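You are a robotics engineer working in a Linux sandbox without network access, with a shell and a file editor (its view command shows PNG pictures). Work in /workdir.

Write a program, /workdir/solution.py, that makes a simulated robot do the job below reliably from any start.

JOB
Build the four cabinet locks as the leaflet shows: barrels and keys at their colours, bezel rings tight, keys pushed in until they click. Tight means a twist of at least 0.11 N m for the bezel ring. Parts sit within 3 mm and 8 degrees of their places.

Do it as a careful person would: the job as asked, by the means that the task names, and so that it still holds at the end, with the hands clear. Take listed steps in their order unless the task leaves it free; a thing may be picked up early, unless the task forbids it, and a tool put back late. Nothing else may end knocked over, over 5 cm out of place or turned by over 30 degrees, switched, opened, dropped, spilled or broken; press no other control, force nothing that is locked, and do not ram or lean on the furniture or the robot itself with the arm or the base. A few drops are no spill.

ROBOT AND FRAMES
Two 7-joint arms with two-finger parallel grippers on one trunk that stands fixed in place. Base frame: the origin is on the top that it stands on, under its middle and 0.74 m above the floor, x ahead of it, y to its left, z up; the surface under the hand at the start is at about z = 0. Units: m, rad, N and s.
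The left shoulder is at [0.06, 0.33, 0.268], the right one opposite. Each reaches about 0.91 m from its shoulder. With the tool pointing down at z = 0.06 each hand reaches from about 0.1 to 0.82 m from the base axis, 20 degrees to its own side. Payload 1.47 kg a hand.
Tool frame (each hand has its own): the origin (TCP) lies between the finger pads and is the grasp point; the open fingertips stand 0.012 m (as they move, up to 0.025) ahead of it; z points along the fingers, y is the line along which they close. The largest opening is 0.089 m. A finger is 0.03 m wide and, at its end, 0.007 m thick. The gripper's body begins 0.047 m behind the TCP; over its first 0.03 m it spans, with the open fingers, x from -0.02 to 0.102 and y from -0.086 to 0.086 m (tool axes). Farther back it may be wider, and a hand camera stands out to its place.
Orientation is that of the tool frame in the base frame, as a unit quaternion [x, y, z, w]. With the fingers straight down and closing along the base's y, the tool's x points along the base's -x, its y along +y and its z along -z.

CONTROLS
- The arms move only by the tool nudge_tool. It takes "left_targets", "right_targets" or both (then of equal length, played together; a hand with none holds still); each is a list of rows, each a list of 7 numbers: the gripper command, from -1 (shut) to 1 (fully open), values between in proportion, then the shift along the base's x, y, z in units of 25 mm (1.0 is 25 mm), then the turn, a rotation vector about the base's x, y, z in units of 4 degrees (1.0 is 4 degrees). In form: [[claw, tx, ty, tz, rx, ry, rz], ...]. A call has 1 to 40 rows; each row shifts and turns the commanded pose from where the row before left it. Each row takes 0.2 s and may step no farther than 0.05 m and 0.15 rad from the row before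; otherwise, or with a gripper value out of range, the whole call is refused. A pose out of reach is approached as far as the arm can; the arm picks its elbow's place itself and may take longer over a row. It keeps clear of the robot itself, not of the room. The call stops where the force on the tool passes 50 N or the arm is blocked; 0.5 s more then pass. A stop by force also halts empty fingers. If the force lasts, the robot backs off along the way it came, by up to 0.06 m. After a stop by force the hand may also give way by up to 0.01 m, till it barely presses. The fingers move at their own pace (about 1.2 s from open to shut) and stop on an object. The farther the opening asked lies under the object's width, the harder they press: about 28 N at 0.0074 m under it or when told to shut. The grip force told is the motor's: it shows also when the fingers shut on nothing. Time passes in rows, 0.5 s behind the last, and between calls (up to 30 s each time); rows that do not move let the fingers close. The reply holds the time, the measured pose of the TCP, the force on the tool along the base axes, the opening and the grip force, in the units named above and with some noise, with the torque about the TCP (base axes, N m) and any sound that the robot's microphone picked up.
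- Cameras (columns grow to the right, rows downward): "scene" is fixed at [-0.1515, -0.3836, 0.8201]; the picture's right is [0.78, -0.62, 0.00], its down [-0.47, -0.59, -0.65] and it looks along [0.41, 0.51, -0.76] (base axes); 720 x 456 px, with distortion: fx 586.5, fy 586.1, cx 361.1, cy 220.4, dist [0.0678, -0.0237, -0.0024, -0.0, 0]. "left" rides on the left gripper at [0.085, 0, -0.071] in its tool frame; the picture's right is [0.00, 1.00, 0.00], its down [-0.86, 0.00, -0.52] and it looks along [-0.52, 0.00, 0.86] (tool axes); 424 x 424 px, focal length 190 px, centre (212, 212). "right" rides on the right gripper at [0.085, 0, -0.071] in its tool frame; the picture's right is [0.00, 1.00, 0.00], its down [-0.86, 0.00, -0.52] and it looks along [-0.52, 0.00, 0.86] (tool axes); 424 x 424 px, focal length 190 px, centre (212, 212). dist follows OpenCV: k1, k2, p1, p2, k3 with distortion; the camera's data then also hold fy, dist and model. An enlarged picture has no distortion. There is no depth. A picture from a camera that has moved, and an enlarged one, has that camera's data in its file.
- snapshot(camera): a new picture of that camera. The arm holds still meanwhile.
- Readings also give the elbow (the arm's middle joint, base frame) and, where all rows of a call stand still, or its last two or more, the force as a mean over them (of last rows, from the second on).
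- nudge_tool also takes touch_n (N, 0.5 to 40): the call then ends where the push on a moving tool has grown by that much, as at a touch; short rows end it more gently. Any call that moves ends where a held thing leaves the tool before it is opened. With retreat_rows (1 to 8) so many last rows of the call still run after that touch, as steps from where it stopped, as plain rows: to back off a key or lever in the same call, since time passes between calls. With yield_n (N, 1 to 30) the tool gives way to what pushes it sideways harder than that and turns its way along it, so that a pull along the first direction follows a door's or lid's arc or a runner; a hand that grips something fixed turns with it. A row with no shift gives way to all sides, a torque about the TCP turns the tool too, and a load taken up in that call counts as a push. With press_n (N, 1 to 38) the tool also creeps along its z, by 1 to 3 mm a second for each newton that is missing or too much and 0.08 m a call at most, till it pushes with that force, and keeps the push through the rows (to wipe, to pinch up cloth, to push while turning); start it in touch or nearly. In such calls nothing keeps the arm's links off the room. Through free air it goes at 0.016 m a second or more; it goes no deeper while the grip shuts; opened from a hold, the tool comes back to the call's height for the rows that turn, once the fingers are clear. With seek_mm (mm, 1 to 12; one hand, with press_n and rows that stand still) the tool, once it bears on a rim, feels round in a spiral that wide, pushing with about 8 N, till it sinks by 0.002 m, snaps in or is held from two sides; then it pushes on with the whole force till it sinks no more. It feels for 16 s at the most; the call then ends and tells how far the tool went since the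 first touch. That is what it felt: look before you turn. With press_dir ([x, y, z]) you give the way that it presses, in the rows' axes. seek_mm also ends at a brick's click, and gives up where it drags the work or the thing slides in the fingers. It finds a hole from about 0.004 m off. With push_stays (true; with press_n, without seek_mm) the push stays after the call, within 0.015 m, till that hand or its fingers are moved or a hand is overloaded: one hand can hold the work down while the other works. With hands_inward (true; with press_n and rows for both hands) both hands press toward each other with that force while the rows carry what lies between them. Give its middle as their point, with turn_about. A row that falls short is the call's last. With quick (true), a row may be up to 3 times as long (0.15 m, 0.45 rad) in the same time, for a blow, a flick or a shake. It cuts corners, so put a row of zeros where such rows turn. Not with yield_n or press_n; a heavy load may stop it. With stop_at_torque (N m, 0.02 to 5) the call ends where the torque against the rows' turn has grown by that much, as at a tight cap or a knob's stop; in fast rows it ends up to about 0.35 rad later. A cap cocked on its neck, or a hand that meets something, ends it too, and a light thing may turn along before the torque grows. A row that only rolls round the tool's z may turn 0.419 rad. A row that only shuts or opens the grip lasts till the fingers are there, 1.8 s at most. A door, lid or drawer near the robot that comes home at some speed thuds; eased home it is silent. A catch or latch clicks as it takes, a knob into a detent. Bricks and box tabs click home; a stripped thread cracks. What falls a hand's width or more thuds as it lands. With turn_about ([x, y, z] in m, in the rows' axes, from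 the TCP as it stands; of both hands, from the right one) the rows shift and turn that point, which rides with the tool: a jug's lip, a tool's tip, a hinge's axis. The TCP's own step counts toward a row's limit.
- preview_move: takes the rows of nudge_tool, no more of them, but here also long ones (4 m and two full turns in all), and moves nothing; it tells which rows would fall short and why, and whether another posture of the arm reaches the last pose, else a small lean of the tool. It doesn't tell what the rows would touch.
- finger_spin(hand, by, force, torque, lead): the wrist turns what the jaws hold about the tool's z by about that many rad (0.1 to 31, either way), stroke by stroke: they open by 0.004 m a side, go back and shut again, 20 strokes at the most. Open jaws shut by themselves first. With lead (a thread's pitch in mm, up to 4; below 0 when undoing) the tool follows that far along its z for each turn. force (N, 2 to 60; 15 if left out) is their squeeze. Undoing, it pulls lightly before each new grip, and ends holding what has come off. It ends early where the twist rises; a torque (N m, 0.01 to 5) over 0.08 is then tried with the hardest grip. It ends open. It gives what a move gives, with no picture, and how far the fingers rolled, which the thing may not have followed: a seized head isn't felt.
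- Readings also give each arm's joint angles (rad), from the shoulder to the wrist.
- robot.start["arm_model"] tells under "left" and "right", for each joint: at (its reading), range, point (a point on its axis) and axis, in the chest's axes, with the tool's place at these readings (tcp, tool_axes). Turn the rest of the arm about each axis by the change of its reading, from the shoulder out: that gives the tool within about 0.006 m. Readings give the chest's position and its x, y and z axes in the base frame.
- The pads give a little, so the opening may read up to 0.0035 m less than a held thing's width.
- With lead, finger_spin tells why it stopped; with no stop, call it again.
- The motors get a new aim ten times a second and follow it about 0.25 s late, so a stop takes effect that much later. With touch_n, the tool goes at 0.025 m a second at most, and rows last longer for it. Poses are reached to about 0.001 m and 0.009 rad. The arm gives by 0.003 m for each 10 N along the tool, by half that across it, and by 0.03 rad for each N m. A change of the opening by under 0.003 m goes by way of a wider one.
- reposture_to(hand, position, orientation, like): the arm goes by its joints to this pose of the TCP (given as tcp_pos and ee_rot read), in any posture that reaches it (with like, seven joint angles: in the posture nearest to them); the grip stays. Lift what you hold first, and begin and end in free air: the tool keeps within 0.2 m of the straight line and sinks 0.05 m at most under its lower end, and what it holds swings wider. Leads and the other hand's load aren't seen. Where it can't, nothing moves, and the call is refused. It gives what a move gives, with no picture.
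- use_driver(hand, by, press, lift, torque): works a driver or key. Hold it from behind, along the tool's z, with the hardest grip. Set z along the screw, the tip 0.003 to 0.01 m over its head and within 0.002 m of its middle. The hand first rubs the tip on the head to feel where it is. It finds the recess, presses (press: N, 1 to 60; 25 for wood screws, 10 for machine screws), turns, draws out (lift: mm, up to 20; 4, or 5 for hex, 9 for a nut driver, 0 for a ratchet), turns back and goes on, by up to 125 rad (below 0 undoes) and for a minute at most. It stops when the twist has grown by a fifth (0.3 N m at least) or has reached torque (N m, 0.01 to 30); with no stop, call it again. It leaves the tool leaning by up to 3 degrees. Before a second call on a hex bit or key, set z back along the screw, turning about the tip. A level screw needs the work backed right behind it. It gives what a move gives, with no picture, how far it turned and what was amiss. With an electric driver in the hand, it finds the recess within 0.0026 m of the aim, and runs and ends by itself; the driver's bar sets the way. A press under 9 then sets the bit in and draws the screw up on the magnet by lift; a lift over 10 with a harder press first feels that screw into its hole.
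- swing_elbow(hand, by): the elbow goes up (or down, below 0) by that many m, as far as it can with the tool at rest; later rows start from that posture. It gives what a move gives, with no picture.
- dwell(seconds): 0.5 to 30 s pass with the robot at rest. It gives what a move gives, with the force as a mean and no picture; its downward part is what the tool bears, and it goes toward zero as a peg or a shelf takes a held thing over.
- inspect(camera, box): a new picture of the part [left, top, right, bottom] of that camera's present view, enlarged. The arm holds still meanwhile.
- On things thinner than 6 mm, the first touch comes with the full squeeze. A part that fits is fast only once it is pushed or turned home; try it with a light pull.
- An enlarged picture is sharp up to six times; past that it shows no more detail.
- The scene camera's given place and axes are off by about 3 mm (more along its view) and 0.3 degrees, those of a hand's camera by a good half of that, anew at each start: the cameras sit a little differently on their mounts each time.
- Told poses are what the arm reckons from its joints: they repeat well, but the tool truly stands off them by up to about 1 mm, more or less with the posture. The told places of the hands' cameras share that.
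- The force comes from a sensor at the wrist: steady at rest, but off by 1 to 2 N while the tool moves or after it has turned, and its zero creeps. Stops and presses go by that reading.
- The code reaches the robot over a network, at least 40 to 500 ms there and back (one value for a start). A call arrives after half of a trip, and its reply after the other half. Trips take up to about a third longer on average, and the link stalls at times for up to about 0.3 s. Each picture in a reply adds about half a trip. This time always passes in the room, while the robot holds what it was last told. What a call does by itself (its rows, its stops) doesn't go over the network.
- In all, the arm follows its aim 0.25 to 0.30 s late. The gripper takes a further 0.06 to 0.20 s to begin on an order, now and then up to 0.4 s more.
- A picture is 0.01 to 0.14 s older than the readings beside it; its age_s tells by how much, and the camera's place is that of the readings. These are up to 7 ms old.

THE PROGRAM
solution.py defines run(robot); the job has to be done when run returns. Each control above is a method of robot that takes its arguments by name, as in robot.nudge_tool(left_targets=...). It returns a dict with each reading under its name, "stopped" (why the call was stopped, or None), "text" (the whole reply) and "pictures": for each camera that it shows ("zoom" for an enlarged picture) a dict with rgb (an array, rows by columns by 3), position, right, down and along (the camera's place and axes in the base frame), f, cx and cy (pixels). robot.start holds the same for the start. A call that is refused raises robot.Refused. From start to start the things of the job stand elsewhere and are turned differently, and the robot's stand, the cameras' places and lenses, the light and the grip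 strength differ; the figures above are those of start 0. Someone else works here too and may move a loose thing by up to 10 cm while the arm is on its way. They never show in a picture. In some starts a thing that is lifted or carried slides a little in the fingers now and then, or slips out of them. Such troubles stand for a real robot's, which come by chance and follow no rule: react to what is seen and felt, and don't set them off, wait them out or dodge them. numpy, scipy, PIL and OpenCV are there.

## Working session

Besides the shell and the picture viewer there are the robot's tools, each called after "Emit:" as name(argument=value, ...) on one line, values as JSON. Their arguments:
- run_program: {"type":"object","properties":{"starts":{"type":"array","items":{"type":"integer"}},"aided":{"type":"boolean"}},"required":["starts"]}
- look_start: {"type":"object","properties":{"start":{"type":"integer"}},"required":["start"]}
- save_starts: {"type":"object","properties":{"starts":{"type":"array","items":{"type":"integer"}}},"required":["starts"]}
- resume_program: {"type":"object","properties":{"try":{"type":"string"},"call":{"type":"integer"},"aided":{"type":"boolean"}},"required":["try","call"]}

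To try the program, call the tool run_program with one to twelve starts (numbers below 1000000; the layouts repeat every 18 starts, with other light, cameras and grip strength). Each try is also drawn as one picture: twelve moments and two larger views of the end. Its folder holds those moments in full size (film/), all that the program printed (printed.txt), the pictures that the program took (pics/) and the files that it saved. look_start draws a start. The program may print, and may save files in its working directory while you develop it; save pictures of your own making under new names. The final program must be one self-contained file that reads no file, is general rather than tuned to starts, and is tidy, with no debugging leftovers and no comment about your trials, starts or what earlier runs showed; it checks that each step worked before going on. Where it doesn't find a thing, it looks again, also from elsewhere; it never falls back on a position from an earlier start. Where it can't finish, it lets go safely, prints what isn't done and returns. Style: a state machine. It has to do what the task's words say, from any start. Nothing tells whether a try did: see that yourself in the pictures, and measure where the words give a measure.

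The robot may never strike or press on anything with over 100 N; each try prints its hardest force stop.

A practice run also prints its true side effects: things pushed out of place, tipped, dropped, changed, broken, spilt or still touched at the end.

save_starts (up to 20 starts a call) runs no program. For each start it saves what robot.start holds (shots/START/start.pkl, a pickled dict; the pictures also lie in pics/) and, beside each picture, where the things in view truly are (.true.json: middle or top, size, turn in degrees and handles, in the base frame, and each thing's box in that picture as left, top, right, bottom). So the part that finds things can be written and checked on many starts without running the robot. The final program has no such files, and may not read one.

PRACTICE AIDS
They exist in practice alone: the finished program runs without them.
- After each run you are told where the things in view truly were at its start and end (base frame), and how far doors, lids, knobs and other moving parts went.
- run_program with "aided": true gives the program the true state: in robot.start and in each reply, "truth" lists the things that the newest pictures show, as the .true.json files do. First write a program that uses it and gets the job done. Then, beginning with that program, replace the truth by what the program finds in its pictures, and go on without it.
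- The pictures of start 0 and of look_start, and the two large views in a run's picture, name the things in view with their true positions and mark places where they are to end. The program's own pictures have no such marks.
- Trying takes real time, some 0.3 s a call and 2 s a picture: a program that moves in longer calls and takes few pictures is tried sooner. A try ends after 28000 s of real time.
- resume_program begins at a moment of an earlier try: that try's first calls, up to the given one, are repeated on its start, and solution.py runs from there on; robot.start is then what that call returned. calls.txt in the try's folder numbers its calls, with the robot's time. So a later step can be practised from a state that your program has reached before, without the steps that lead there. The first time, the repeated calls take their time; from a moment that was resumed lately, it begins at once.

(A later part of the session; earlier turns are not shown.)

```bash
cd /workdir && cat src/40_arm.py && cat src/85_grasps.py
```

```text
# ---------------------------------------------------------------------------- the arms

TIP = 0.025
FULL_OPENING, SLIM_OPENING = 0.089, 0.03
STRIDE, SHORT_STRIDE = 0.025, 0.004
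DOWN = np.diag([-1.0, 1.0, -1.0, 1.0])


class Mishap(Exception):
    """A step did not go as it should."""


def tool_turn(yaw, pitch=0.0):
    """The tool pointing down, turned by yaw, then leant so that pitch lowers its camera."""
    return turn(Z, yaw) @ turn(Y, -pitch) @ DOWN


def block(low, high, spacing):
    """Points on the surface of a box that is given in mm."""
    ticks = [np.linspace(a, b, int(np.ceil((b - a) / s)) + 1)
             for a, b, s in zip(low, high, np.broadcast_to(spacing, 3))]
    points = np.array(list(itertools.product(*ticks)))
    return points[((points == low) | (points == high)).any(1)] * MM


def box_planes(pose, low, high):
    normals = np.r_[pose[:3, :3].T, -pose[:3, :3].T]
    return np.c_[normals, np.r_[high, -np.array(low)] + normals @ at(pose)]


def finger_points(shut, opened):
    """Points around the room that the fingers sweep between two openings, in the tool frame."""
    inner, outer = shut / MM / 2, opened / MM / 2
    side = np.r_[block((-15, inner, -14), (15, outer + 6.5, 25), (3.75, 4, 6.5)),
                 block((-8, outer + 7, -20), (8, outer + 13, 17), (5.5, 6, 7.5))]
    return np.r_[side, side * [1, -1, 1]]


def body_points(opened):
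    """Points on the gripper's linkage, body and camera, in the tool frame."""
    half = opened / MM / 2
    side = np.r_[block((-14, half, -34), (14, half + 22, -20), 14),
                 block((-18, half + 20, -47), (18, half + 38, -34), 18),
                 block((-20, half + 30, -77), (20, min(half + 52, 88), -47), 15)]
    return np.r_[side, side * [1, -1, 1], block((-22, -50, -77), (22, 50, -47), 15),
                 block((-38, -52, -160), (38, 52, -77), 19), block((30, -24, -102), (105, 24, -55), 15)]


class Arm:
    """One arm's kinematics and its shape as balls.  All methods work on stacks of postures."""

    def __init__(self, start, name):
        model = start["arm_model"][name]
        chest = shift(start["chest position"])
        self.zero, self.limits = np.array(model["at"]), np.array(model["range"])
        self.points, self.axes = carry(chest, np.array(model["point"])), unit(np.array(model["axis"]))
        self.tool = chest @ shift(model["tcp"])
        self.tool[:3, :3] = np.array(model["tool_axes"]).T
        self.shoulder = self.points[1]
        self.side = 1 if name == "left" else -1
        out, down = self.side * self.axes, self.tool[:3, 2]
        elbow, wrist, upper = self.points[3], self.points[4], unit(self.points[2] - self.shoulder)
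        fore = self.axes[4] * np.sign(self.axes[4] @ (wrist - elbow))
        balls = [(0, self.shoulder * [1, 1, s], radius)
                 for s, radius in ((0.22, 0.065), (0.3, 0.065), (0.46, 0.058), (0.64, 0.055), (0.82, 0.05), (1, 0.055))]
        balls += [(1, self.shoulder - 0.06 * out[1] + s * upper, 0.05) for s in (0, 0.07)]
        balls += [(2, self.shoulder + s * upper, 0.05) for s in (0.13, 0.19, 0.25)]
        self.trunk = len(balls)
        balls += [(3, elbow, 0.052), (3, elbow + 0.06 * out[3], 0.05),
                  (3, wrist - 0.3 * fore + 0.045 * out[3], 0.045)]
        balls += [(4, wrist - s * fore, 0.045) for s in (0.26, 0.2, 0.14)]
        balls += [(4, wrist - s * fore + 0.05 * out[5], 0.04) for s in (0.08, 0)]
        balls += [(5, wrist, 0.045)] + [(5, at(self.tool) - s * down, 0.043) for s in (0.27, 0.22, 0.18)]
        self.links, self.centres, self.radii = (np.array(column) for column in zip(*balls))

    def chain(self, postures):
        """How each link stands against the posture in which the model was given."""
        total, frames = np.eye(4), []
        for point, axis, change in zip(self.points, self.axes, (postures - self.zero).T):
            cross = np.cross(np.eye(3), axis)
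            joint = np.tile(np.eye(4), (len(postures), 1, 1))
            joint[:, :3, :3] += (np.multiply.outer(np.sin(change), cross)
                                 + np.multiply.outer(1 - np.cos(change), cross @ cross))
            joint[:, :3, 3] = point - joint[:, :3, :3] @ point
            total = total @ joint
            frames.append(total)
        return np.stack(frames, 1)

    def shape(self, postures):
        """The tool's poses and the centres of the arm's balls."""
        frames = self.chain(postures)
        links = frames[:, self.links]
        return frames[:, 6] @ self.tool, np.einsum("nbij,bj->nbi", links[..., :3, :3], self.centres) + at(links)

    def postures_for(self, poses, swing=0.0, flipped=False):
        """Like solve, from scratch, with the elbow swung so far and the wrist bent either way."""
        postures = np.tile([0, 0, swing, 2.3, 0, 0.8, 0], (len(poses), 1))
        bearing = np.radians(heading((at(poses) - 0.2 * poses[:, :3, 2] - self.shoulder).T))
        postures[:, 0] = bearing * self.axes[0, 2] - swing
        left = self.shape(postures)[0][:, :3, :3].transpose(0, 2, 1) @ poses[:, :3, :3]
        roll = np.arctan2(left[:, 1, 0] - left[:, 0, 1], left[:, 0, 0] + left[:, 1, 1])
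        postures[:, 6] = roll * np.sign(self.axes[6] @ self.tool[:3, 2])
        postures = self.solve(poses, postures)[0]
        if flipped:
            postures[:, 4:] = postures[:, 4:] * [1, -1, 1] + [np.pi, 0, np.pi]
        postures[:, 4:] = (postures[:, 4:] + np.pi) % (2 * np.pi) - np.pi
        return self.solve(poses, postures)

    def solve(self, poses, seeds):
        """Postures near the seeds that reach the poses, and which of them do."""
        postures, free = np.array(seeds, float), [0, 1, 3, 4, 5, 6]
        for _ in range(12):
            frames = self.chain(postures)
            tools = frames[:, 6] @ self.tool
            spin = Rotation.from_matrix(poses[:, :3, :3] @ tools[:, :3, :3].transpose(0, 2, 1))
            error = np.c_[at(poses) - at(tools), 0.3 * spin.as_rotvec()]
            if norm(error, axis=1).max() < 1e-4:
                break
            axes = np.einsum("njab,jb->nja", frames[..., :3, :3], self.axes)
            points = np.einsum("njab,jb->nja", frames[..., :3, :3], self.points) + at(frames)
            rates = np.concatenate([np.cross(axes, at(tools)[:, None] - points), 0.3 * axes], 2)[:, free]
            step = np.linalg.solve(rates @ rates.transpose(0, 2, 1) + 2e-5 * np.eye(6),
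                                   rates @ error[..., None])[..., 0]
            postures[:, free] += step / np.maximum(1, abs(step).max(1, keepdims=True) / 0.4)
        return postures, (norm(error, axis=1) < 5e-4) & (self.leeway(postures).min(1) > 0.04)

    def leeway(self, postures):
        """How far each joint is from its nearer stop; the wrist roll keeps a reserve."""
        room = np.minimum(postures - self.limits[:, 0], self.limits[:, 1] - postures)
        return room - [0, 0, 0, 0, 0, 0, 0.2]

    def strain(self, postures):
        """A cost for postures near a stop, with the wrist rolled far or the arm or wrist stretched."""
        near_stop = np.maximum(0, 1 - self.leeway(postures) / [0.3, 0.3, 0.3, 0.2, 0.3, 0.3, 0.9]).sum(1)
        stretched = np.maximum(0, 1.2 - postures[:, 3]) + 4 * np.maximum(0, 0.4 - abs(postures[:, 5]))
        return near_stop + stretched + 0.3 * abs(postures[:, 4]) + abs(postures[:, 2])


class Hand:
    """One hand of the robot: its latest readings, the pose it was sent to, and its moves."""

    def __init__(self, robot, name):
        self.robot, self.name, self.arm = robot, name, Arm(robot.start, name)
        self.take(robot.start)
        self.aim, self.opening = self.pose, FULL_OPENING
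        self.lens = robot.start["pictures"][name]
        self.mount, self.grey = inv(self.pose) @ camera_pose(self.lens), BENCH_GREY
        self.load, self.held, self.span, self.turn_score = None, np.eye(4), 0.0, 0.0
        aside = [0.27, 0.01, 0.1] if name == "left" else [0.25, -0.2, 0.08]
        self.rest_pose = shift(self.arm.shoulder + aside) @ tool_turn(150 * self.arm.side)
        self.rest, self.trail = self.arm.postures_for(self.rest_pose[None])[0][0], []

    def take(self, reply):
        self.pose = shift(reply[self.name + "_tcp_pos"])
        self.pose[:3, :3] = Rotation.from_quat(reply[self.name + "_ee_rot"]).as_matrix()
        self.posture = np.array(reply[self.name + "_joint angles"])
        self.force = np.array(reply[self.name + "_contact_force"])
        self.width = reply[self.name + "_grip_width"]
        self.stopped, self.text = reply.get("stopped"), reply.get("text", "")
        if "out of reach" in self.text and not self.stopped:
            self.stopped = "the pose is out of its reach"
        if "left the tool" in (self.stopped or ""):
            self.span = np.inf
        return self.stopped

    def rows(self, start, target, stride):
        """The rows of a straight move; with shorter strides it also turns more slowly."""
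        step = step_between(start, target)
        count = min(int(np.ceil(max(norm(step[:3]), 0.24 * norm(step[3:]), stride) / stride)), 40)
        row = np.r_[2 * self.opening / FULL_OPENING - 1, step[:3] / 0.025 / count, np.degrees(step[3:]) / 4 / count]
        return [row.tolist()] * count

    def can_follow(self, poses):
        """Asks the robot whether it can go on from the first of these poses, where it stands, through the others."""
        rows = sum(map(self.rows, poses, poses[1:], (STRIDE, SHORT_STRIDE)), [])
        return not rows or "fall short" not in self.robot.preview_move(**{self.name + "_targets": rows})["text"]

    def glide(self, target, stride=STRIDE, **options):
        """Moves straight to the target; gives the reason if the robot stopped short."""
        rows = self.rows(self.aim, target, stride)
        self.take(self.robot.nudge_tool(**{self.name + "_targets": rows}, **options))
        way = unit(at(target) - at(self.aim))
        if self.stopped and "touch_n" in options:
            target = shift(way * (way @ (at(self.pose) - at(target)))) @ target
        elif self.stopped:
            target = self.pose
        self.aim = target
        return self.stopped

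    def move(self, *targets):
        """Moves through free air from one target to the next."""
        for target in targets:
            if self.glide(target):
                raise Mishap(f"the {self.name} hand was stopped: {self.stopped}")

    def feel(self, target, force, stride=2 * MM):
        """Moves down to the target until it meets that force; gives how far above it it stopped."""
        self.glide(target, stride, touch_n=force)
        return self.pose[2, 3] - target[2, 3]

    def screw(self, turns, pitch, **options):
        """Spins what is between the fingers along its thread; gives whether the twist rose as asked."""
        self.take(self.robot.finger_spin(hand=self.name, by=2 * np.pi * turns,
                                         lead=float(np.sign(turns)) * pitch / MM, **options))
        self.aim, self.opening = self.pose, self.width
        return "rose to the torque" in self.text

    def holds(self):
        return abs(self.width - self.span) < 3 * MM

    def set_opening(self, opening):
        if opening != self.opening:
            self.opening = opening
            self.glide(self.aim)

    def reposture(self, pose, posture):
        self.take(self.robot.reposture_to(
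            hand=self.name, position=at(pose).tolist(), like=posture.tolist(),
            orientation=Rotation.from_matrix(pose[:3, :3]).as_quat().tolist()))
        self.aim = self.pose if self.stopped else pose
        return self.stopped

    def photo(self, point, field):
        """An enlarged view of a square of that size around the point, taken once the arm has settled."""
        self.take(self.robot.dwell(seconds=0.5))
        local = carry(inv(self.pose @ self.mount), point)
        size = self.lens["rgb"].shape[0]
        half = int(np.clip(self.lens["f"] * field / 2 / local[2], size / 12, size / 2))
        middle = np.array([self.lens["cx"], self.lens["cy"]]) + self.lens["f"] * local[:2] / local[2]
        u, v = np.clip(middle, half, size - half).astype(int).tolist()
        picture = self.robot.inspect(camera=self.name, box=[u - half, v - half, u + half, v + half])["pictures"]["zoom"]
        pads = [box_planes(self.pose @ turn(Z, side), [-0.016, self.width / 2, -0.05],
                           [0.016, self.width / 2 + 0.014, TIP + MM]) for side in (0, 180)]
        return View(picture["rgb"], self.pose @ self.mount, picture["f"],
                    (picture["cx"], picture["cy"]), pads if local[2] < 0.35 else (), self.grey, self)


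def camera_pose(picture):
    pose = np.eye(4)
    pose[:3] = np.array([picture[key] for key in ("right", "down", "along", "position")]).T
    return pose


# ---------------------------------------------------------------------------- grasps

AROUND = range(0, 360, 15)
PITCHES = [*range(-150, 151, 15), -22, -8, 8, 22]
PLAY = 0.009
TIP_CORNERS = np.array([[-0.015, 0, TIP, 1], [0.015, 0, TIP, 1]])

# A way to hold a part: the tool's turns about its axis, and in mm the width between the pads,
# the height of the held spot on the axis and how far that should lie behind the fingertips.
Grip = collections.namedtuple("Grip", "spins width height depth cost")
GRIPS = {HOUSINGS: [Grip(AROUND, 21, 16, 14, 0), Grip(AROUND, 28, -1.5, 8, 5)],
         BARRELS: [Grip(AROUND, 14.4, 14.7, 10, 0), Grip(AROUND, 12.8, 0, 8, 5)],
         RINGS: [Grip(AROUND, 28.6, 4.5, 8, 0), Grip(AROUND, 28.6, -4.5, 8, 3)],
         KEYS: [Grip((0, 180), 6.2, 7, 14, 0), Grip((90, 270), 23.2, 0, 8, 6)]}


def pad_spots(grip):
    """Where on the pads the part may be held, as (cost, point in the tool frame), the best first."""
    spots = [(0.2 * abs(depth - grip.depth) + 0.1 * abs(side) + 0.3 * max(0, 5 - min(depth, 15 - abs(side))) ** 2,
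              np.array([side * MM, 0, TIP - depth * MM]))
             for side in (0, -6, 6, -10, 10, -13, 13) for depth in (1.2, 3, 5, 6.5, 8, 10, 14)]
    return sorted(spots, key=lambda spot: spot[0])


def pitch_of(held):
    """How far the tool leans, camera down, when the part that it holds like that is upright."""
    return np.degrees(np.arctan2(-held[..., 0, 2], -held[..., 2, 2]))


def grasps(room, part, pitches):
    """For each way of turning the tool, its best pose on the part; also the widths and costs."""
    tools, widths, costs = [], [], []
    points = np.concatenate(part.pieces())
    for grip in GRIPS[part.kind]:
        width = grip.width * MM
        fingers, body = finger_points(width, width + PLAY), body_points(width + PLAY)
        turns = np.array([part.pose @ shift(grip.height * MM * Z) @ tool_turn(spin, pitch)
                          for spin in grip.spins for pitch in pitches])
        turns = turns[tilt(turns) > 118]
        best, cost = turns.copy(), np.full(len(turns), np.inf)
        for spot_cost, spot in pad_spots(grip):
            index = np.flatnonzero(cost > spot_cost)
            poses = turns[index] @ shift(-spot)
            x, y, z = np.moveaxis((points - at(poses)[:, None]) @ poses[:, :3, :3], 2, 0)
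            clear = ~((abs(y) > width / 2 + 0.5 * MM) & (abs(x) < 0.017) & (z < TIP + 2 * MM)).any(1)
            clear &= room.off_columns(shift(part.kind.lift * Z) @ poses, fingers)
            index, poses = index[clear], poses[clear]
            past_foot = ((inv(part.pose) @ poses)[:, 2] @ TIP_CORNERS.T).min(1) < part.kind.foot
            total = spot_cost + room.crowding(poses, fingers, body) + 5 * past_foot
            better = total < cost[index]
            best[index[better]], cost[index[better]] = poses[better], total[better]
        tools.append(best)
        widths.append(np.full(len(best), width))
        pitch = pitch_of(inv(best) @ part.pose)
        costs.append(cost + grip.cost + (180 - tilt(best)) / 20 + 5 * abs(best[:, 2, 1])
                     + abs(pitch) / 18 + 3 * (pitch > 35) + 3 * (abs(pitch) > 65))
    return np.concatenate(tools), np.concatenate(widths), np.concatenate(costs)


def approach(tools, clearance=0.03):
    """The way to each tool pose: a pose from which the camera sees the spot, one straight above, itself."""
    hover, near = tools.copy(), tools.copy()
    near[..., 2, 3] += clearance
    hover[..., :3, 3] += (max(clearance, 0.03) + 0.04) * (Z - tools[..., :3, 2] * [1, 1, 0])
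    return np.stack([hover, near, tools], -3)


def ways_down(point):
    """For each yaw of the tool, the approach that brings the fingertips straight down to the point."""
    return approach(np.array([shift(point + TIP * Z) @ tool_turn(yaw) for yaw in AROUND]))


def shortfall(room, tools, span):
    """How far above these poses the tool has to stop, so that its fingers can open."""
    return np.maximum(0, 1.5 * MM - room.headroom(tools, finger_points(span, span + PLAY), 1))


def release_costs(room, tools, span, slack):
    """A cost for letting go at each of these tool poses, or at most slack above it."""
    short, tools = shortfall(room, tools, span), tools.copy()
    tools[:, 2, 3] += short
    return (room.crowding(tools, finger_points(span, span + PLAY), body_points(span + PLAY))
            + np.where(short > slack, np.inf, short / 0.01))


def free_spots(room, near):
    """Some spots on the bare bench, in easy reach, with room for the fingers all round."""
    spots = raised(np.array(list(itertools.product(np.arange(0.17, 0.46, 0.02), np.arange(-0.4, 0.41, 0.02)))), 0)
    heights = room.heights[MARGINS.index(10)]
    free = (height_at(heights, spots[:, None] + raised(circle(0.014), 0)) == 0).all(1)
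    free &= (height_at(heights, spots[:, None] + raised(circle(0.026), 0)) < 0.012).all(1)
    free &= (spots @ room.leaflet[:, :3].T - room.leaflet[:, 3]).max(1) > 0.05
    for hand in room.hands:
        free &= norm((spots - hand.arm.shoulder)[:, :2], axis=1) > 0.27
    chosen = []
    for spot in sorted(spots[free], key=lambda spot: norm(spot - HUB) + 0.5 * norm(spot - near)):
        if all(norm(spot - other) > 0.05 for other in chosen):
            chosen.append(spot)
    return chosen[:10]


def measure_load(hand):
    """Looks at how the part sits in the fingers; gives whether its turn about its axis is known."""
    part, guess, axes = hand.load, hand.pose @ hand.held, hand.pose[:3, :3]
    if not hand.holds():
        raise Mishap(f"the {part} is no longer in the fingers")
    view, shape = hand.photo(carry(guess, Z * (part.kind.foot + part.kind.top) / 2), 0.07), part.kind.shape
    lean, pads = 2 if part.kind is BARRELS else 0.5, carry(hand.pose, (TIP - 0.006) * Z)
    options = [(0, fit(view, shape, guess, doubt((0.8, 0.5, 0.3), (lean, 1, 1), axes)))]
    for drop, swing in itertools.product((0, 3, 6, 9), (0, -10, 10)):
        start = shift(-drop * MM * Z) @ turned_about(guess, pads, axes[:, 1], swing)
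        loose = doubt((1.5, 0.5, 2), (lean, 5 if swing else 0.7, 1), axes)
        rough = fit(view.coarse(pads, 0.35 * MM), shape, start, loose, (2.2, 1.6, 1.2))
        options.append((0.18 if swing else 0.08, fit(view, shape, start, loose, (0.8, 0.5), rough)))
    pose = max(options, key=lambda option: support(view, shape, option[1]) - option[0])[1]
    slant = angle(pose[:3, 2], view.eye - at(pose))
    if part.kind is HOUSINGS and 25 < slant < 70 or part.kind is BARRELS and slant < 70:
        share, spun = fit_spin(view, HOUSING_FOOT if part.kind is HOUSINGS else SLOT, pose, 0.5)
        if share > hand.turn_score:
            pose, hand.turn_score = pose @ turn(Z, heading((inv(pose) @ spun)[:3, 0])), share
    hand.held = inv(hand.pose) @ pose
    return part.kind is KEYS or hand.turn_score > 0.3


def sight(hand, part, reach):
    """Where the hand's camera, from its present pose, sees a part whose height is known; also the view."""
    view, shape = hand.photo(at(part.pose), 0.08), part.kind.shape
    firmness = doubt((4, 4, 0.1), (0.3, 0.3, 3))
    rough = slide(view.coarse(at(part.pose)), shape, part.pose, reach, part.colour, part.kind.paint)
    poses = [fit(view, shape, start, firmness) for start in (part.pose, rough)]
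    seen = [Finder([view]).rate(*part.sort, [pose]) for pose in poses]
    return max(seen, key=lambda part: part.score), view
```

```bash
cd /workdir && cat src/70_parts.py && cat dev/trace.py && cat dev/ed.py && cat dev/sum.sh && cat dev/scramble.py
```

```text
# ---------------------------------------------------------------------------- the parts

def leaning(*leans, spin=0):
    """A part's orientations when it leans that far, to every side."""
    return [turn(Z, way) @ turn(Y, lean) @ turn(Z, spin) for lean in leans
            for way in np.linspace(0, 360, int(1 + 27 * np.sin(np.radians(lean))), endpoint=False)]


class Kind:
    """A sort of part.

    rests: the orientations in which it may lie: upright, those that are common besides, and rare ones;
    ends: its foot and top along z, in mm; paint: points of its coloured piece;
    usual: how much of its outline normally shows; sure: the score above which it is beyond doubt.
    """

    def __init__(self, name, shape, ends, usual, sure=1.0, rests=(), paint=None):
        self.name, self.shape, self.usual, self.sure, self.rests, self.paint = name, shape, usual, sure, rests, paint
        self.foot, self.top = np.array(ends) * MM
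        self.lift = min(self.top - self.foot, 0.03)
        self.pieces = shape.pieces()
        self.points = np.concatenate(self.pieces)

    def depth(self, pose):
        """How far the part reaches below its origin when it is turned like that."""
        return -min((self.points @ pose[2, :3]).min(), self.foot * pose[2, 2])


UPRIGHT, SPINS = leaning(0), [turn(Z, spin) for spin in range(0, 180, 15)]
HOUSINGS = Kind("housing", HOUSING, (-17.5, 17.8), 130, 0.64,
                [UPRIGHT, leaning(20, 73, 100, 180), leaning(45, 60, 87, 114, 128, 143, 160)])
BARRELS = Kind("barrel", BARREL, (-17, 17), 95, 0.6,
               [UPRIGHT, leaning(68, 88, 108), leaning(20, 45, 128)], np.concatenate(BARREL.pieces()[2:]))
RINGS = Kind("bezel ring", RING, (-6.5, 6.5), 135, 0.76,
             [UPRIGHT, leaning(20, 90, 160, 180), leaning(40, 70, 110, 140)])
KEYS = Kind("key", KEY, (-40, 11), 100, 0.54,
            [SPINS, leaning(92) + leaning(92, spin=90),
             leaning(20, 45, 70, 108, spin=90) + leaning(92, spin=60) + leaning(92, spin=120)
             + [spun @ turn(Y, 180) for spun in SPINS]], BOW.pieces()[0])
CUPS = Kind("cup", CUP, (-7, 7), 70, rests=[UPRIGHT])
HOLDERS = Kind("key holder", HOLDER, (-40, -17), 1)
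NESTS = Kind("nest", NEST, (-12, 0), 100)
SEATED_HOUSINGS = Kind("housing", SEATED_HOUSING, (-17.5, 17.8), 150)
SEATED_BARRELS = Kind("barrel", SEATED_BARREL, (-17, 17), 150, paint=BARRELS.paint)
SEATED_KEYS = Kind("key", BOW, (-40, 11), 50, paint=KEYS.paint)
SORTS = [(HOUSINGS, None), (RINGS, None)] + list(itertools.product((BARRELS, KEYS), COLOURS))


class Part:
    def __init__(self, kind, colour, pose, score=0.0):
        self.kind, self.colour, self.pose, self.score = kind, colour, pose, score

    @property
    def sort(self):
        return self.kind, self.colour

    def pieces(self):
        return [carry(self.pose, piece) for piece in self.kind.pieces]

    def level(self):
        """The height of its lowest point."""
        return self.pose[2, 3] - self.kind.depth(self.pose)

    def among(self, others):
        """Whether it takes up the same place as one of the others."""
        return any(norm((at(self.pose) - at(other.pose))[:2]) < 0.013 for other in others)

    def __str__(self):
        return f"{self.colour} {self.kind.name}" if self.colour else self.kind.name


def likeliest(parts):
    return sorted(parts, key=lambda part: -part.score - 0.04 * (tilt(part.pose) < 6))


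def likeness(view, kind, colour, pose):
    """0..1 for how well the picture's colours and shades suit the part at that pose."""
    if colour:
        inside = silhouette(view.project(carry(pose, kind.paint)), view.size[::-1])
        near, far = (cv2.dilate(inside, np.ones((3, 3), np.uint8), iterations=int(r / view.grain(at(pose))) + 1)
                     for r in (0.8 * MM, 3 * MM))
        tint, around = view.tint(colour), far - near
        filled, spilt = ((tint * zone).sum() / (zone.sum() + 1) for zone in (inside, around))
        return float(np.clip(2.5 * filled - 0.2, 0, 1) * np.clip(1.25 - spilt, 0.3, 1))
    slant = angle(pose[:3, 2], view.eye - at(pose))
    if kind is HOUSINGS and 55 < slant < 140 and view.grain(at(pose)) < 0.25 * MM:
        return min(1.0, 0.45 + 1.5 * support(view, THREAD, pose))
    if kind in (RINGS, NESTS) or slant > 55:
        return 1.0
    hole, rim, near = (np.median(view.tones(carry(pose, raised(circle(r * MM), kind.top))).mean(1))
                       for r in (5.6, 9.1, 24))
    if kind is CUPS:
        return float(np.clip(1 + 5 * (near - rim), 0, 1))
    bright = np.clip(1.6 + 4 * (rim - near), 0.4, 1) if tilt(pose) < 30 else 1
    return float(np.clip(4 * (rim - hole) - 0.2, 0, 1) * bright)


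class Finder:
    """Finds parts in views of one spot.  Edges of the known (shape, pose) pairs count for little."""

    REACH = 0.024

    def __init__(self, views, room=None, known=()):
        self.views, self.room = views, room
        self.explained = [np.concatenate([np.zeros((0, 4))] + [np.hstack(view.edges(shape, pose)[1:3])
                                                               for shape, pose in known]) for view in views]

    def rate(self, kind, colour, poses):
        """The part that the views show at these poses, with a score (0..1) for how well they bear it out."""
        scores = [support(view, kind.shape, pose, explained) * likeness(view, kind, colour, pose)
                  * min(1, 0.4 + 0.6 * view.edges(kind.shape, pose)[3].sum() / kind.usual)
                  for view, pose, explained in zip(self.views, poses, self.explained)]
        return Part(kind, colour, np.mean(poses, axis=0), (np.mean(scores) + min(scores)) / 2)

    def refine(self, kind, colour, pose):
        """Fits a rough pose to the views; gives the part."""
        firmness, small = doubt((6, 6, 4), (10, 10, 10)), [view.coarse(at(pose)) for view in self.views]
        poses = fit_together(small, kind.shape, pose, firmness, (2.2, 1.8, 1.4, 1.2), [pose] * len(small))
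        if small != self.views:
            poses = fit_together(self.views, kind.shape, pose, firmness, (1.2, 0.9, 0.7, 0.5, 0.5), poses)
        return self.rate(kind, colour, poses)

    def locate(self, kind, colour, pose):
        """The part that should be at about this pose, as the views show it."""
        spots = [at(slide(view.coarse(at(pose)), kind.shape, pose, 0.012, colour, kind.paint)) for view in self.views]
        return self.refine(kind, colour, moved_to(pose, crossing([view.eye for view in self.views], spots)))

    def resting_spots(self, point, step):
        """A grid around the point on the floor; with several views, at every level of what stands there."""
        ticks = np.arange(-self.REACH, self.REACH, step)
        ground = np.stack(np.meshgrid(point[0] + ticks, point[1] + ticks, 0.0), -1)[:, :, 0]
        floor, top = height_at(self.room.floor, ground)[..., None], height_at(self.room.heights[0], ground).max()
        if len(self.views) == 1:
            return ground + np.minimum(floor, 0.01) * Z
        levels = np.arange(floor.min() - 2 * MM, min(top, 0.052) + 2.5 * MM, MM)
        return np.concatenate([ground + level * Z for level in levels])

    def guesses(self, kind, colour, rests, point, count):
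        """The rough poses near a point, turned about like one of the rests, that suit the views best."""
        small = [view.coarse(point) for view in self.views]
        grain = small[0].grain(point)
        if colour and small[0].tint_around(colour, small[0].project(point), int((self.REACH + 0.02) / grain)).sum() < 15:
            return []
        spots = self.resting_spots(point, grain)
        middle, lift = spots.mean((0, 1)), kind.depth(rests[0]) * Z
        shifts = [np.float32(view.project(spots + lift) - view.project(middle + lift)) for view in small]
        span = min(int(abs(np.array(shifts)).max()) + 1, PAD)

        def placed(rest):
            pose = moved_to(rest, middle + kind.depth(rest) * Z)
            scores = sum(sample(agreement(view, kind.shape, pose, span, colour, kind.paint), pixels + span)
                         for view, pixels in zip(small, shifts)) / len(small)
            return Part(kind, colour, shift(spots.reshape(-1, 3)[scores.argmax()] - middle) @ pose, scores.max())

        found = likeliest(map(placed, rests))
        if len(rests) > 20:
            sways = [np.eye(4)] + [turn(axis, 5) for axis in raised(circle(1)[::8], 0)]
            found = likeliest(likeliest(placed(part.pose @ sway) for sway in sways)[0] for part in found[:3 * count])
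        return [part.pose for part in found[:count] if part.score > 0.2]

    def candidates(self, sorts, point, group, count=1):
        """Parts that may be near the point, so many of each sort, lying as in that group of rests."""
        return [self.refine(kind, colour, pose) for kind, colour in sorts
                for pose in self.guesses(kind, colour, kind.rests[group], point, count)]

    def busy_spots(self):
        """Where a view from above has unexplained edges on the bench that run in several directions."""
        view, room = self.views[0], self.room
        du, dv = view.slopes
        ground = view.on_level(np.indices(view.size).T.reshape(-1, 2), 0.015)
        free = height_at(room.floor, ground) < 0.04
        for screen in [room.leaflet, MAST_BAR] + room.walls:
            free &= ~behind(ground, view.eye, screen)
        free = free.reshape(du.shape[:2]).astype(np.uint8)
        free[tuple(np.round(self.explained[0][:, 1::-1]).astype(int).T)] = 0
        power = (du * du + dv * dv) @ THIRDS
        weight = cv2.erode(free, np.ones((5, 5), np.uint8)) * (power > view.faint ** 2) / (power + 2 * view.faint ** 2)
        uu, uv, vv = (cv2.GaussianBlur(weight * (product @ THIRDS), (0, 0), 10) for product in (du * du, du * dv, dv * dv))
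        busy = uu + vv - np.hypot(uu - vv, 2 * uv)
        spots = []
        while busy.max() > 0.13:
            u, v = cv2.minMaxLoc(busy)[3]
            spots.append(ground[v * view.size[0] + u])
            cv2.rectangle(busy, (u - 30, v - 30), (u + 30, v + 30), 0, -1)
        return spots




# ---- development tracing (not part of the final program)
import pickle as _pk, time as _tm, traceback as _tb, resource as _rs
def run(robot):
    t0=_tm.time(); out=open('trace.txt','w'); meta=[]; tag=['']; clock=[0.0]
    def L(*a): print(f'{_tm.time()-t0:5.0f} {clock[0]:5.0f}',*a,file=out,flush=True)
    globals()['L']=L
    mm=lambda v:(np.asarray(v)*1000).round(1).tolist()
    P=lambda p:f'{mm(at(p))} tilt {tilt(p):.1f} yaw {heading(p[:3,0]):.1f}'
    last=globals()['LAST']={}; ncall=[0]; globals()['TAG']=tag
    class Proxy:
        Refused=robot.Refused; start=robot.start
        def __getattr__(s,n):
            def f(**k):
                ncall[0]+=1
                try: r=getattr(robot,n)(**k)
                except robot.Refused as e: L('  REFUSED',n,str(e)[:200]); raise
                last['r']=r; clock[0]=r.get('time_s',clock[0]); t=r.get('text','')
                if r.get('stopped') or 'heard' in t: L('  !',ncall[0],n,r.get('stopped'),t[t.find('heard'):][:60].split('\n')[0] if 'heard' in t else '')
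                if n=='finger_spin': L('  spin',' | '.join(x for x in t.split('\n') if not x.startswith(('left_','right_','chest','time'))),r[k['hand']+'_joint angles'][6],r[k['hand']+'_tcp_pos'])
                return r
            return f
    def wrap(owner,name,after):
        f=owner[name] if isinstance(owner,dict) else getattr(owner,name)
        def g(*a,**k):
            r=f(*a,**k); after(r,*a,**k); return r
        owner.__setitem__(name,g) if isinstance(owner,dict) else setattr(owner,name,g)
    def ph(v,h,point,field):
        meta.append(dict(n=ncall[0],tag=tag[0],hand=h.name,cam=v.camera,told=camera_pose(last['r']['pictures']['zoom']),f=v.focal,c=v.centre,screens=v.screens,grey=h.grey,pose=h.pose,aim=h.aim,point=point,held=h.held,load=h.load and str(h.load),truth=last['r'].get('truth'),jpg=cv2.imencode('.png',v.rgb)[1] if tag[0]!='survey' or field<.1 else cv2.imencode('.jpg',v.rgb,[1,98])[1]))
        _pk.dump(meta.pop(),pics); pics.flush()
    pics=open('views.pkl','wb'); G=globals()
    wrap(Hand,'photo',ph)
    wrap(Hand,'feel',lambda r,h,t,f,*a:L(f'  feel #{ncall[0]} left {r*1000:.1f} off',mm(at(h.pose)-at(t))[:2],'F',h.force.round(1).tolist(),'w',mm(h.width)))
    wrap(Hand,'move',lambda r,h,*t:norm(at(h.pose)-at(h.aim))>.0012 and L('  landed off',mm(at(h.pose)-at(h.aim))))
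    wrap(Hand,'set_opening',lambda r,h,o:o==0 and L('  shut',mm(h.width),'F',h.force.round(1).tolist()))
    wrap(Hand,'reposture',lambda r,h,p,q:abs(h.posture-q).max()>.4 and L('  posture off',q.round(2),h.posture.round(2)))
    wrap(Scout,'note',lambda r,s,p:L(f'  note #{ncall[0]}',p,P(p.pose),f'{p.score:.2f}'))
    wrap(Scout,'examine',lambda r,s,p,w:L(f'  examined #{ncall[0]}',mm(p)))
    wrap(Scout,'calibrate',lambda r,s,e:L('  fixture',P(s.fixture),s.colours))
    wrap(G,'sight',lambda r,h,p,reach:L(f'  sight #{ncall[0]}',p,mm(at(r[0].pose)-at(p.pose)),f'{r[0].score:.2f}'))
    wrap(G,'fit_spin',lambda r,v,s,p,pl:L(f'  fit_spin {r[0]:.2f} yaw {half_turn(heading(r[1][:3,0])):.1f}'))
    wrap(Job,'reach_grasp',lambda r,j,p:L('  grasp',j.hand.name,P(r[0]),'held',P(inv(r[0])@p.pose),'q',j.hand.posture.round(2).tolist()))
    def mis(r,j,t):
        L('MISHAP',t)
        if j.mishaps>=G.get('MAXMIS',8): raise RuntimeError('too many mishaps')
    wrap(Job,'after',mis)
    wrap(Finder,'locate',lambda r,f,k,c,p:tag[0]=='check' and L(f'  check #{ncall[0]}',r,P(inv(p)@r.pose),f'{r.score:.2f}'))
    ml=G['measure_load']
    def ml2(h):
        b=h.held; r=ml(h); L(f'  load #{ncall[0]}',mm(at(h.held)-at(b)),f'swing {angle(b[:3,2],h.held[:3,2]):.1f}',r); return r
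    G['measure_load']=ml2
    for st in State:
        n=st.name.lower()
        if n=='done': continue
        def mk(n,f):
            def g(j):
                tag[0]=n
                if n!='choose': L(n.upper(),f'#{ncall[0]}',j.lock and j.lock.colour,j.part)
                return f(j)
            return g
        setattr(Job,n,mk(n,getattr(Job,n)))
    job=Job(Proxy())
    if 'EXPERIMENT' in G: G['EXPERIMENT'](job,L)
    try:
        job.run()
        tag[0]='end'; job.scout.close_look(at(job.scout.fixture),(),[job.hands[0]],180,0.3,0.3)
    except Exception:
        L(_tb.format_exc()); print('CRASH')
    L('END mishaps',job.mishaps,'cpu',round(_tm.process_time()),'MB',_rs.getrusage(0).ru_maxrss//1024,[l.done for l in job.locks])
import glob
def edit(p,*pairs):
    p=glob.glob('/workdir/src/'+p+'*')[0] if p[0].isdigit() else '/workdir/'+p; s=open(p).read()
    for pr in pairs:
        if len(pr)==2:
            assert pr[0] in s,(p,pr[0]); s=s.replace(*pr)
        else:
            a=s.index(pr[0]); b=s.index(pr[1],a); s=s[:a]+pr[2]+s[b:]
    open(p,'w').write(s)
#!/bin/bash
# short summary of traces of a run
for d in /workdir/runs/$1*; do echo "== $(basename $d) layout $(( ${d##*start} % 18 )) refused $(grep -c REFUSED $d/trace.txt) aside $(grep -c SET_ASIDE $d/trace.txt)"; grep -E "MISHAP|END|[a-z]Error|heard: [^s]" $d/trace.txt | grep -v "too many" | cut -c7-170 | sed 's/stopped in row [0-9]* ([a-z]* hand): //; s/; the commanded.*//' | uniq -f1 -c | cut -c6-130 | head -${2:-14}; grep -v CRASH $d/printed.txt; done
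def true_sort(name):
    k=[k for k in (HOUSINGS,BARRELS,RINGS,KEYS) if k.name in name]
    return (k[0],name.split()[0] if k[0].paint is not None else None) if k else (None,None)
def scramble(job,L,counts,marginal=False,zones=(.55,.25,.2)):
    """practice only: lets parts fall from carrying height; needs an aided run"""
    scout,room=job.scout,job.room; G=globals(); TAG[0]='survey'
    rng=np.random.default_rng(int(abs(job.robot.start['pictures']['scene']['position'][1])*1e6)); T=[]
    views=[]
    for t in TILES:
        v=scout.overview(t)
        if v: views.append(v); T+=[t for t in LAST['r']['truth'] if t not in T]
    scout.overviews([]); scout.map_bench(views); scout.calibrate(views); scout.find_cups(views)
    job.locks=[Lock(c,scout.fixture@shift(y*MM*Y)) for c,y in zip(scout.colours,NEST_ROW)]; job.lock=job.locks[0]
    def part_of(t):
        k,c=true_sort(t['name']); up=k is KEYS and t['tilt']<20
        return Part(k,c,shift(np.array(t['centre'])+[0,0,.015*up])@turn(Z,t['yaw']+90*up)@turn(Y,t['tilt']),.7)
    for t in T:
        if true_sort(t['name'])[0]: scout.note(part_of(t))
    todo=[]
    for k,n in zip((HOUSINGS,BARRELS,RINGS,KEYS),counts):
        c=[p for p in scout.parts if p.kind is k and tilt(p.pose)<3]; rng.shuffle(c); todo+=c[:n]
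    ps=G['pad_spots']; fallen=[]
    for p in todo:
        try:
            if marginal and p.kind is not KEYS:
                side=rng.choice([.010,.013]); G['pad_spots']=lambda g:[s for s in ps(g) if abs(abs(s[1][0])-side)<1e-4]
            job.part=p; job.pick(); h=job.hand; L('holds',h.holds(),h.width)
            TAG[0]='held'; measure_load(h)
            f=at(scout.fixture); z=rng.choice(3,p=zones)
            spot=[np.r_[rng.uniform(.15,.45),rng.uniform(-.2,.25)+f[1],0],f+[rng.uniform(-.04,.04),rng.uniform(-.11,.11),.03],f+[rng.uniform(-.06,.12),rng.choice([-.19,.2]),.02]][z]
            pitch=rng.choice([0,-20,-45,-70]); ch=np.array([[shift(spot+.1*Z)@tool_turn(y,pitch)] for y in AROUND])
            job.reach([h],ch,rng.uniform(0,3,len(ch)),h.width,'spot'); measure_load(h)
        except Mishap as e: L('scramble:',e); h=job.hand
        G['pad_spots']=ps
        h.load=None; h.set_opening(.05); h.glide(shift(.04*Z)@h.aim); h.set_opening(.03); TAG[0]='after'
        if p in scout.parts: continue
        if scout.overview(at(h.pose)):
            for t in LAST['r']['truth']:
                if true_sort(t['name'])==p.sort and not part_of(t).among([q for q in scout.parts if q.sort==p.sort]):
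                    q=part_of(t); scout.parts.append(q); scout.refresh(); fallen.append(q); L('fell',t,'from',(at(h.pose)*1000).round())
    return fallen,rng
```

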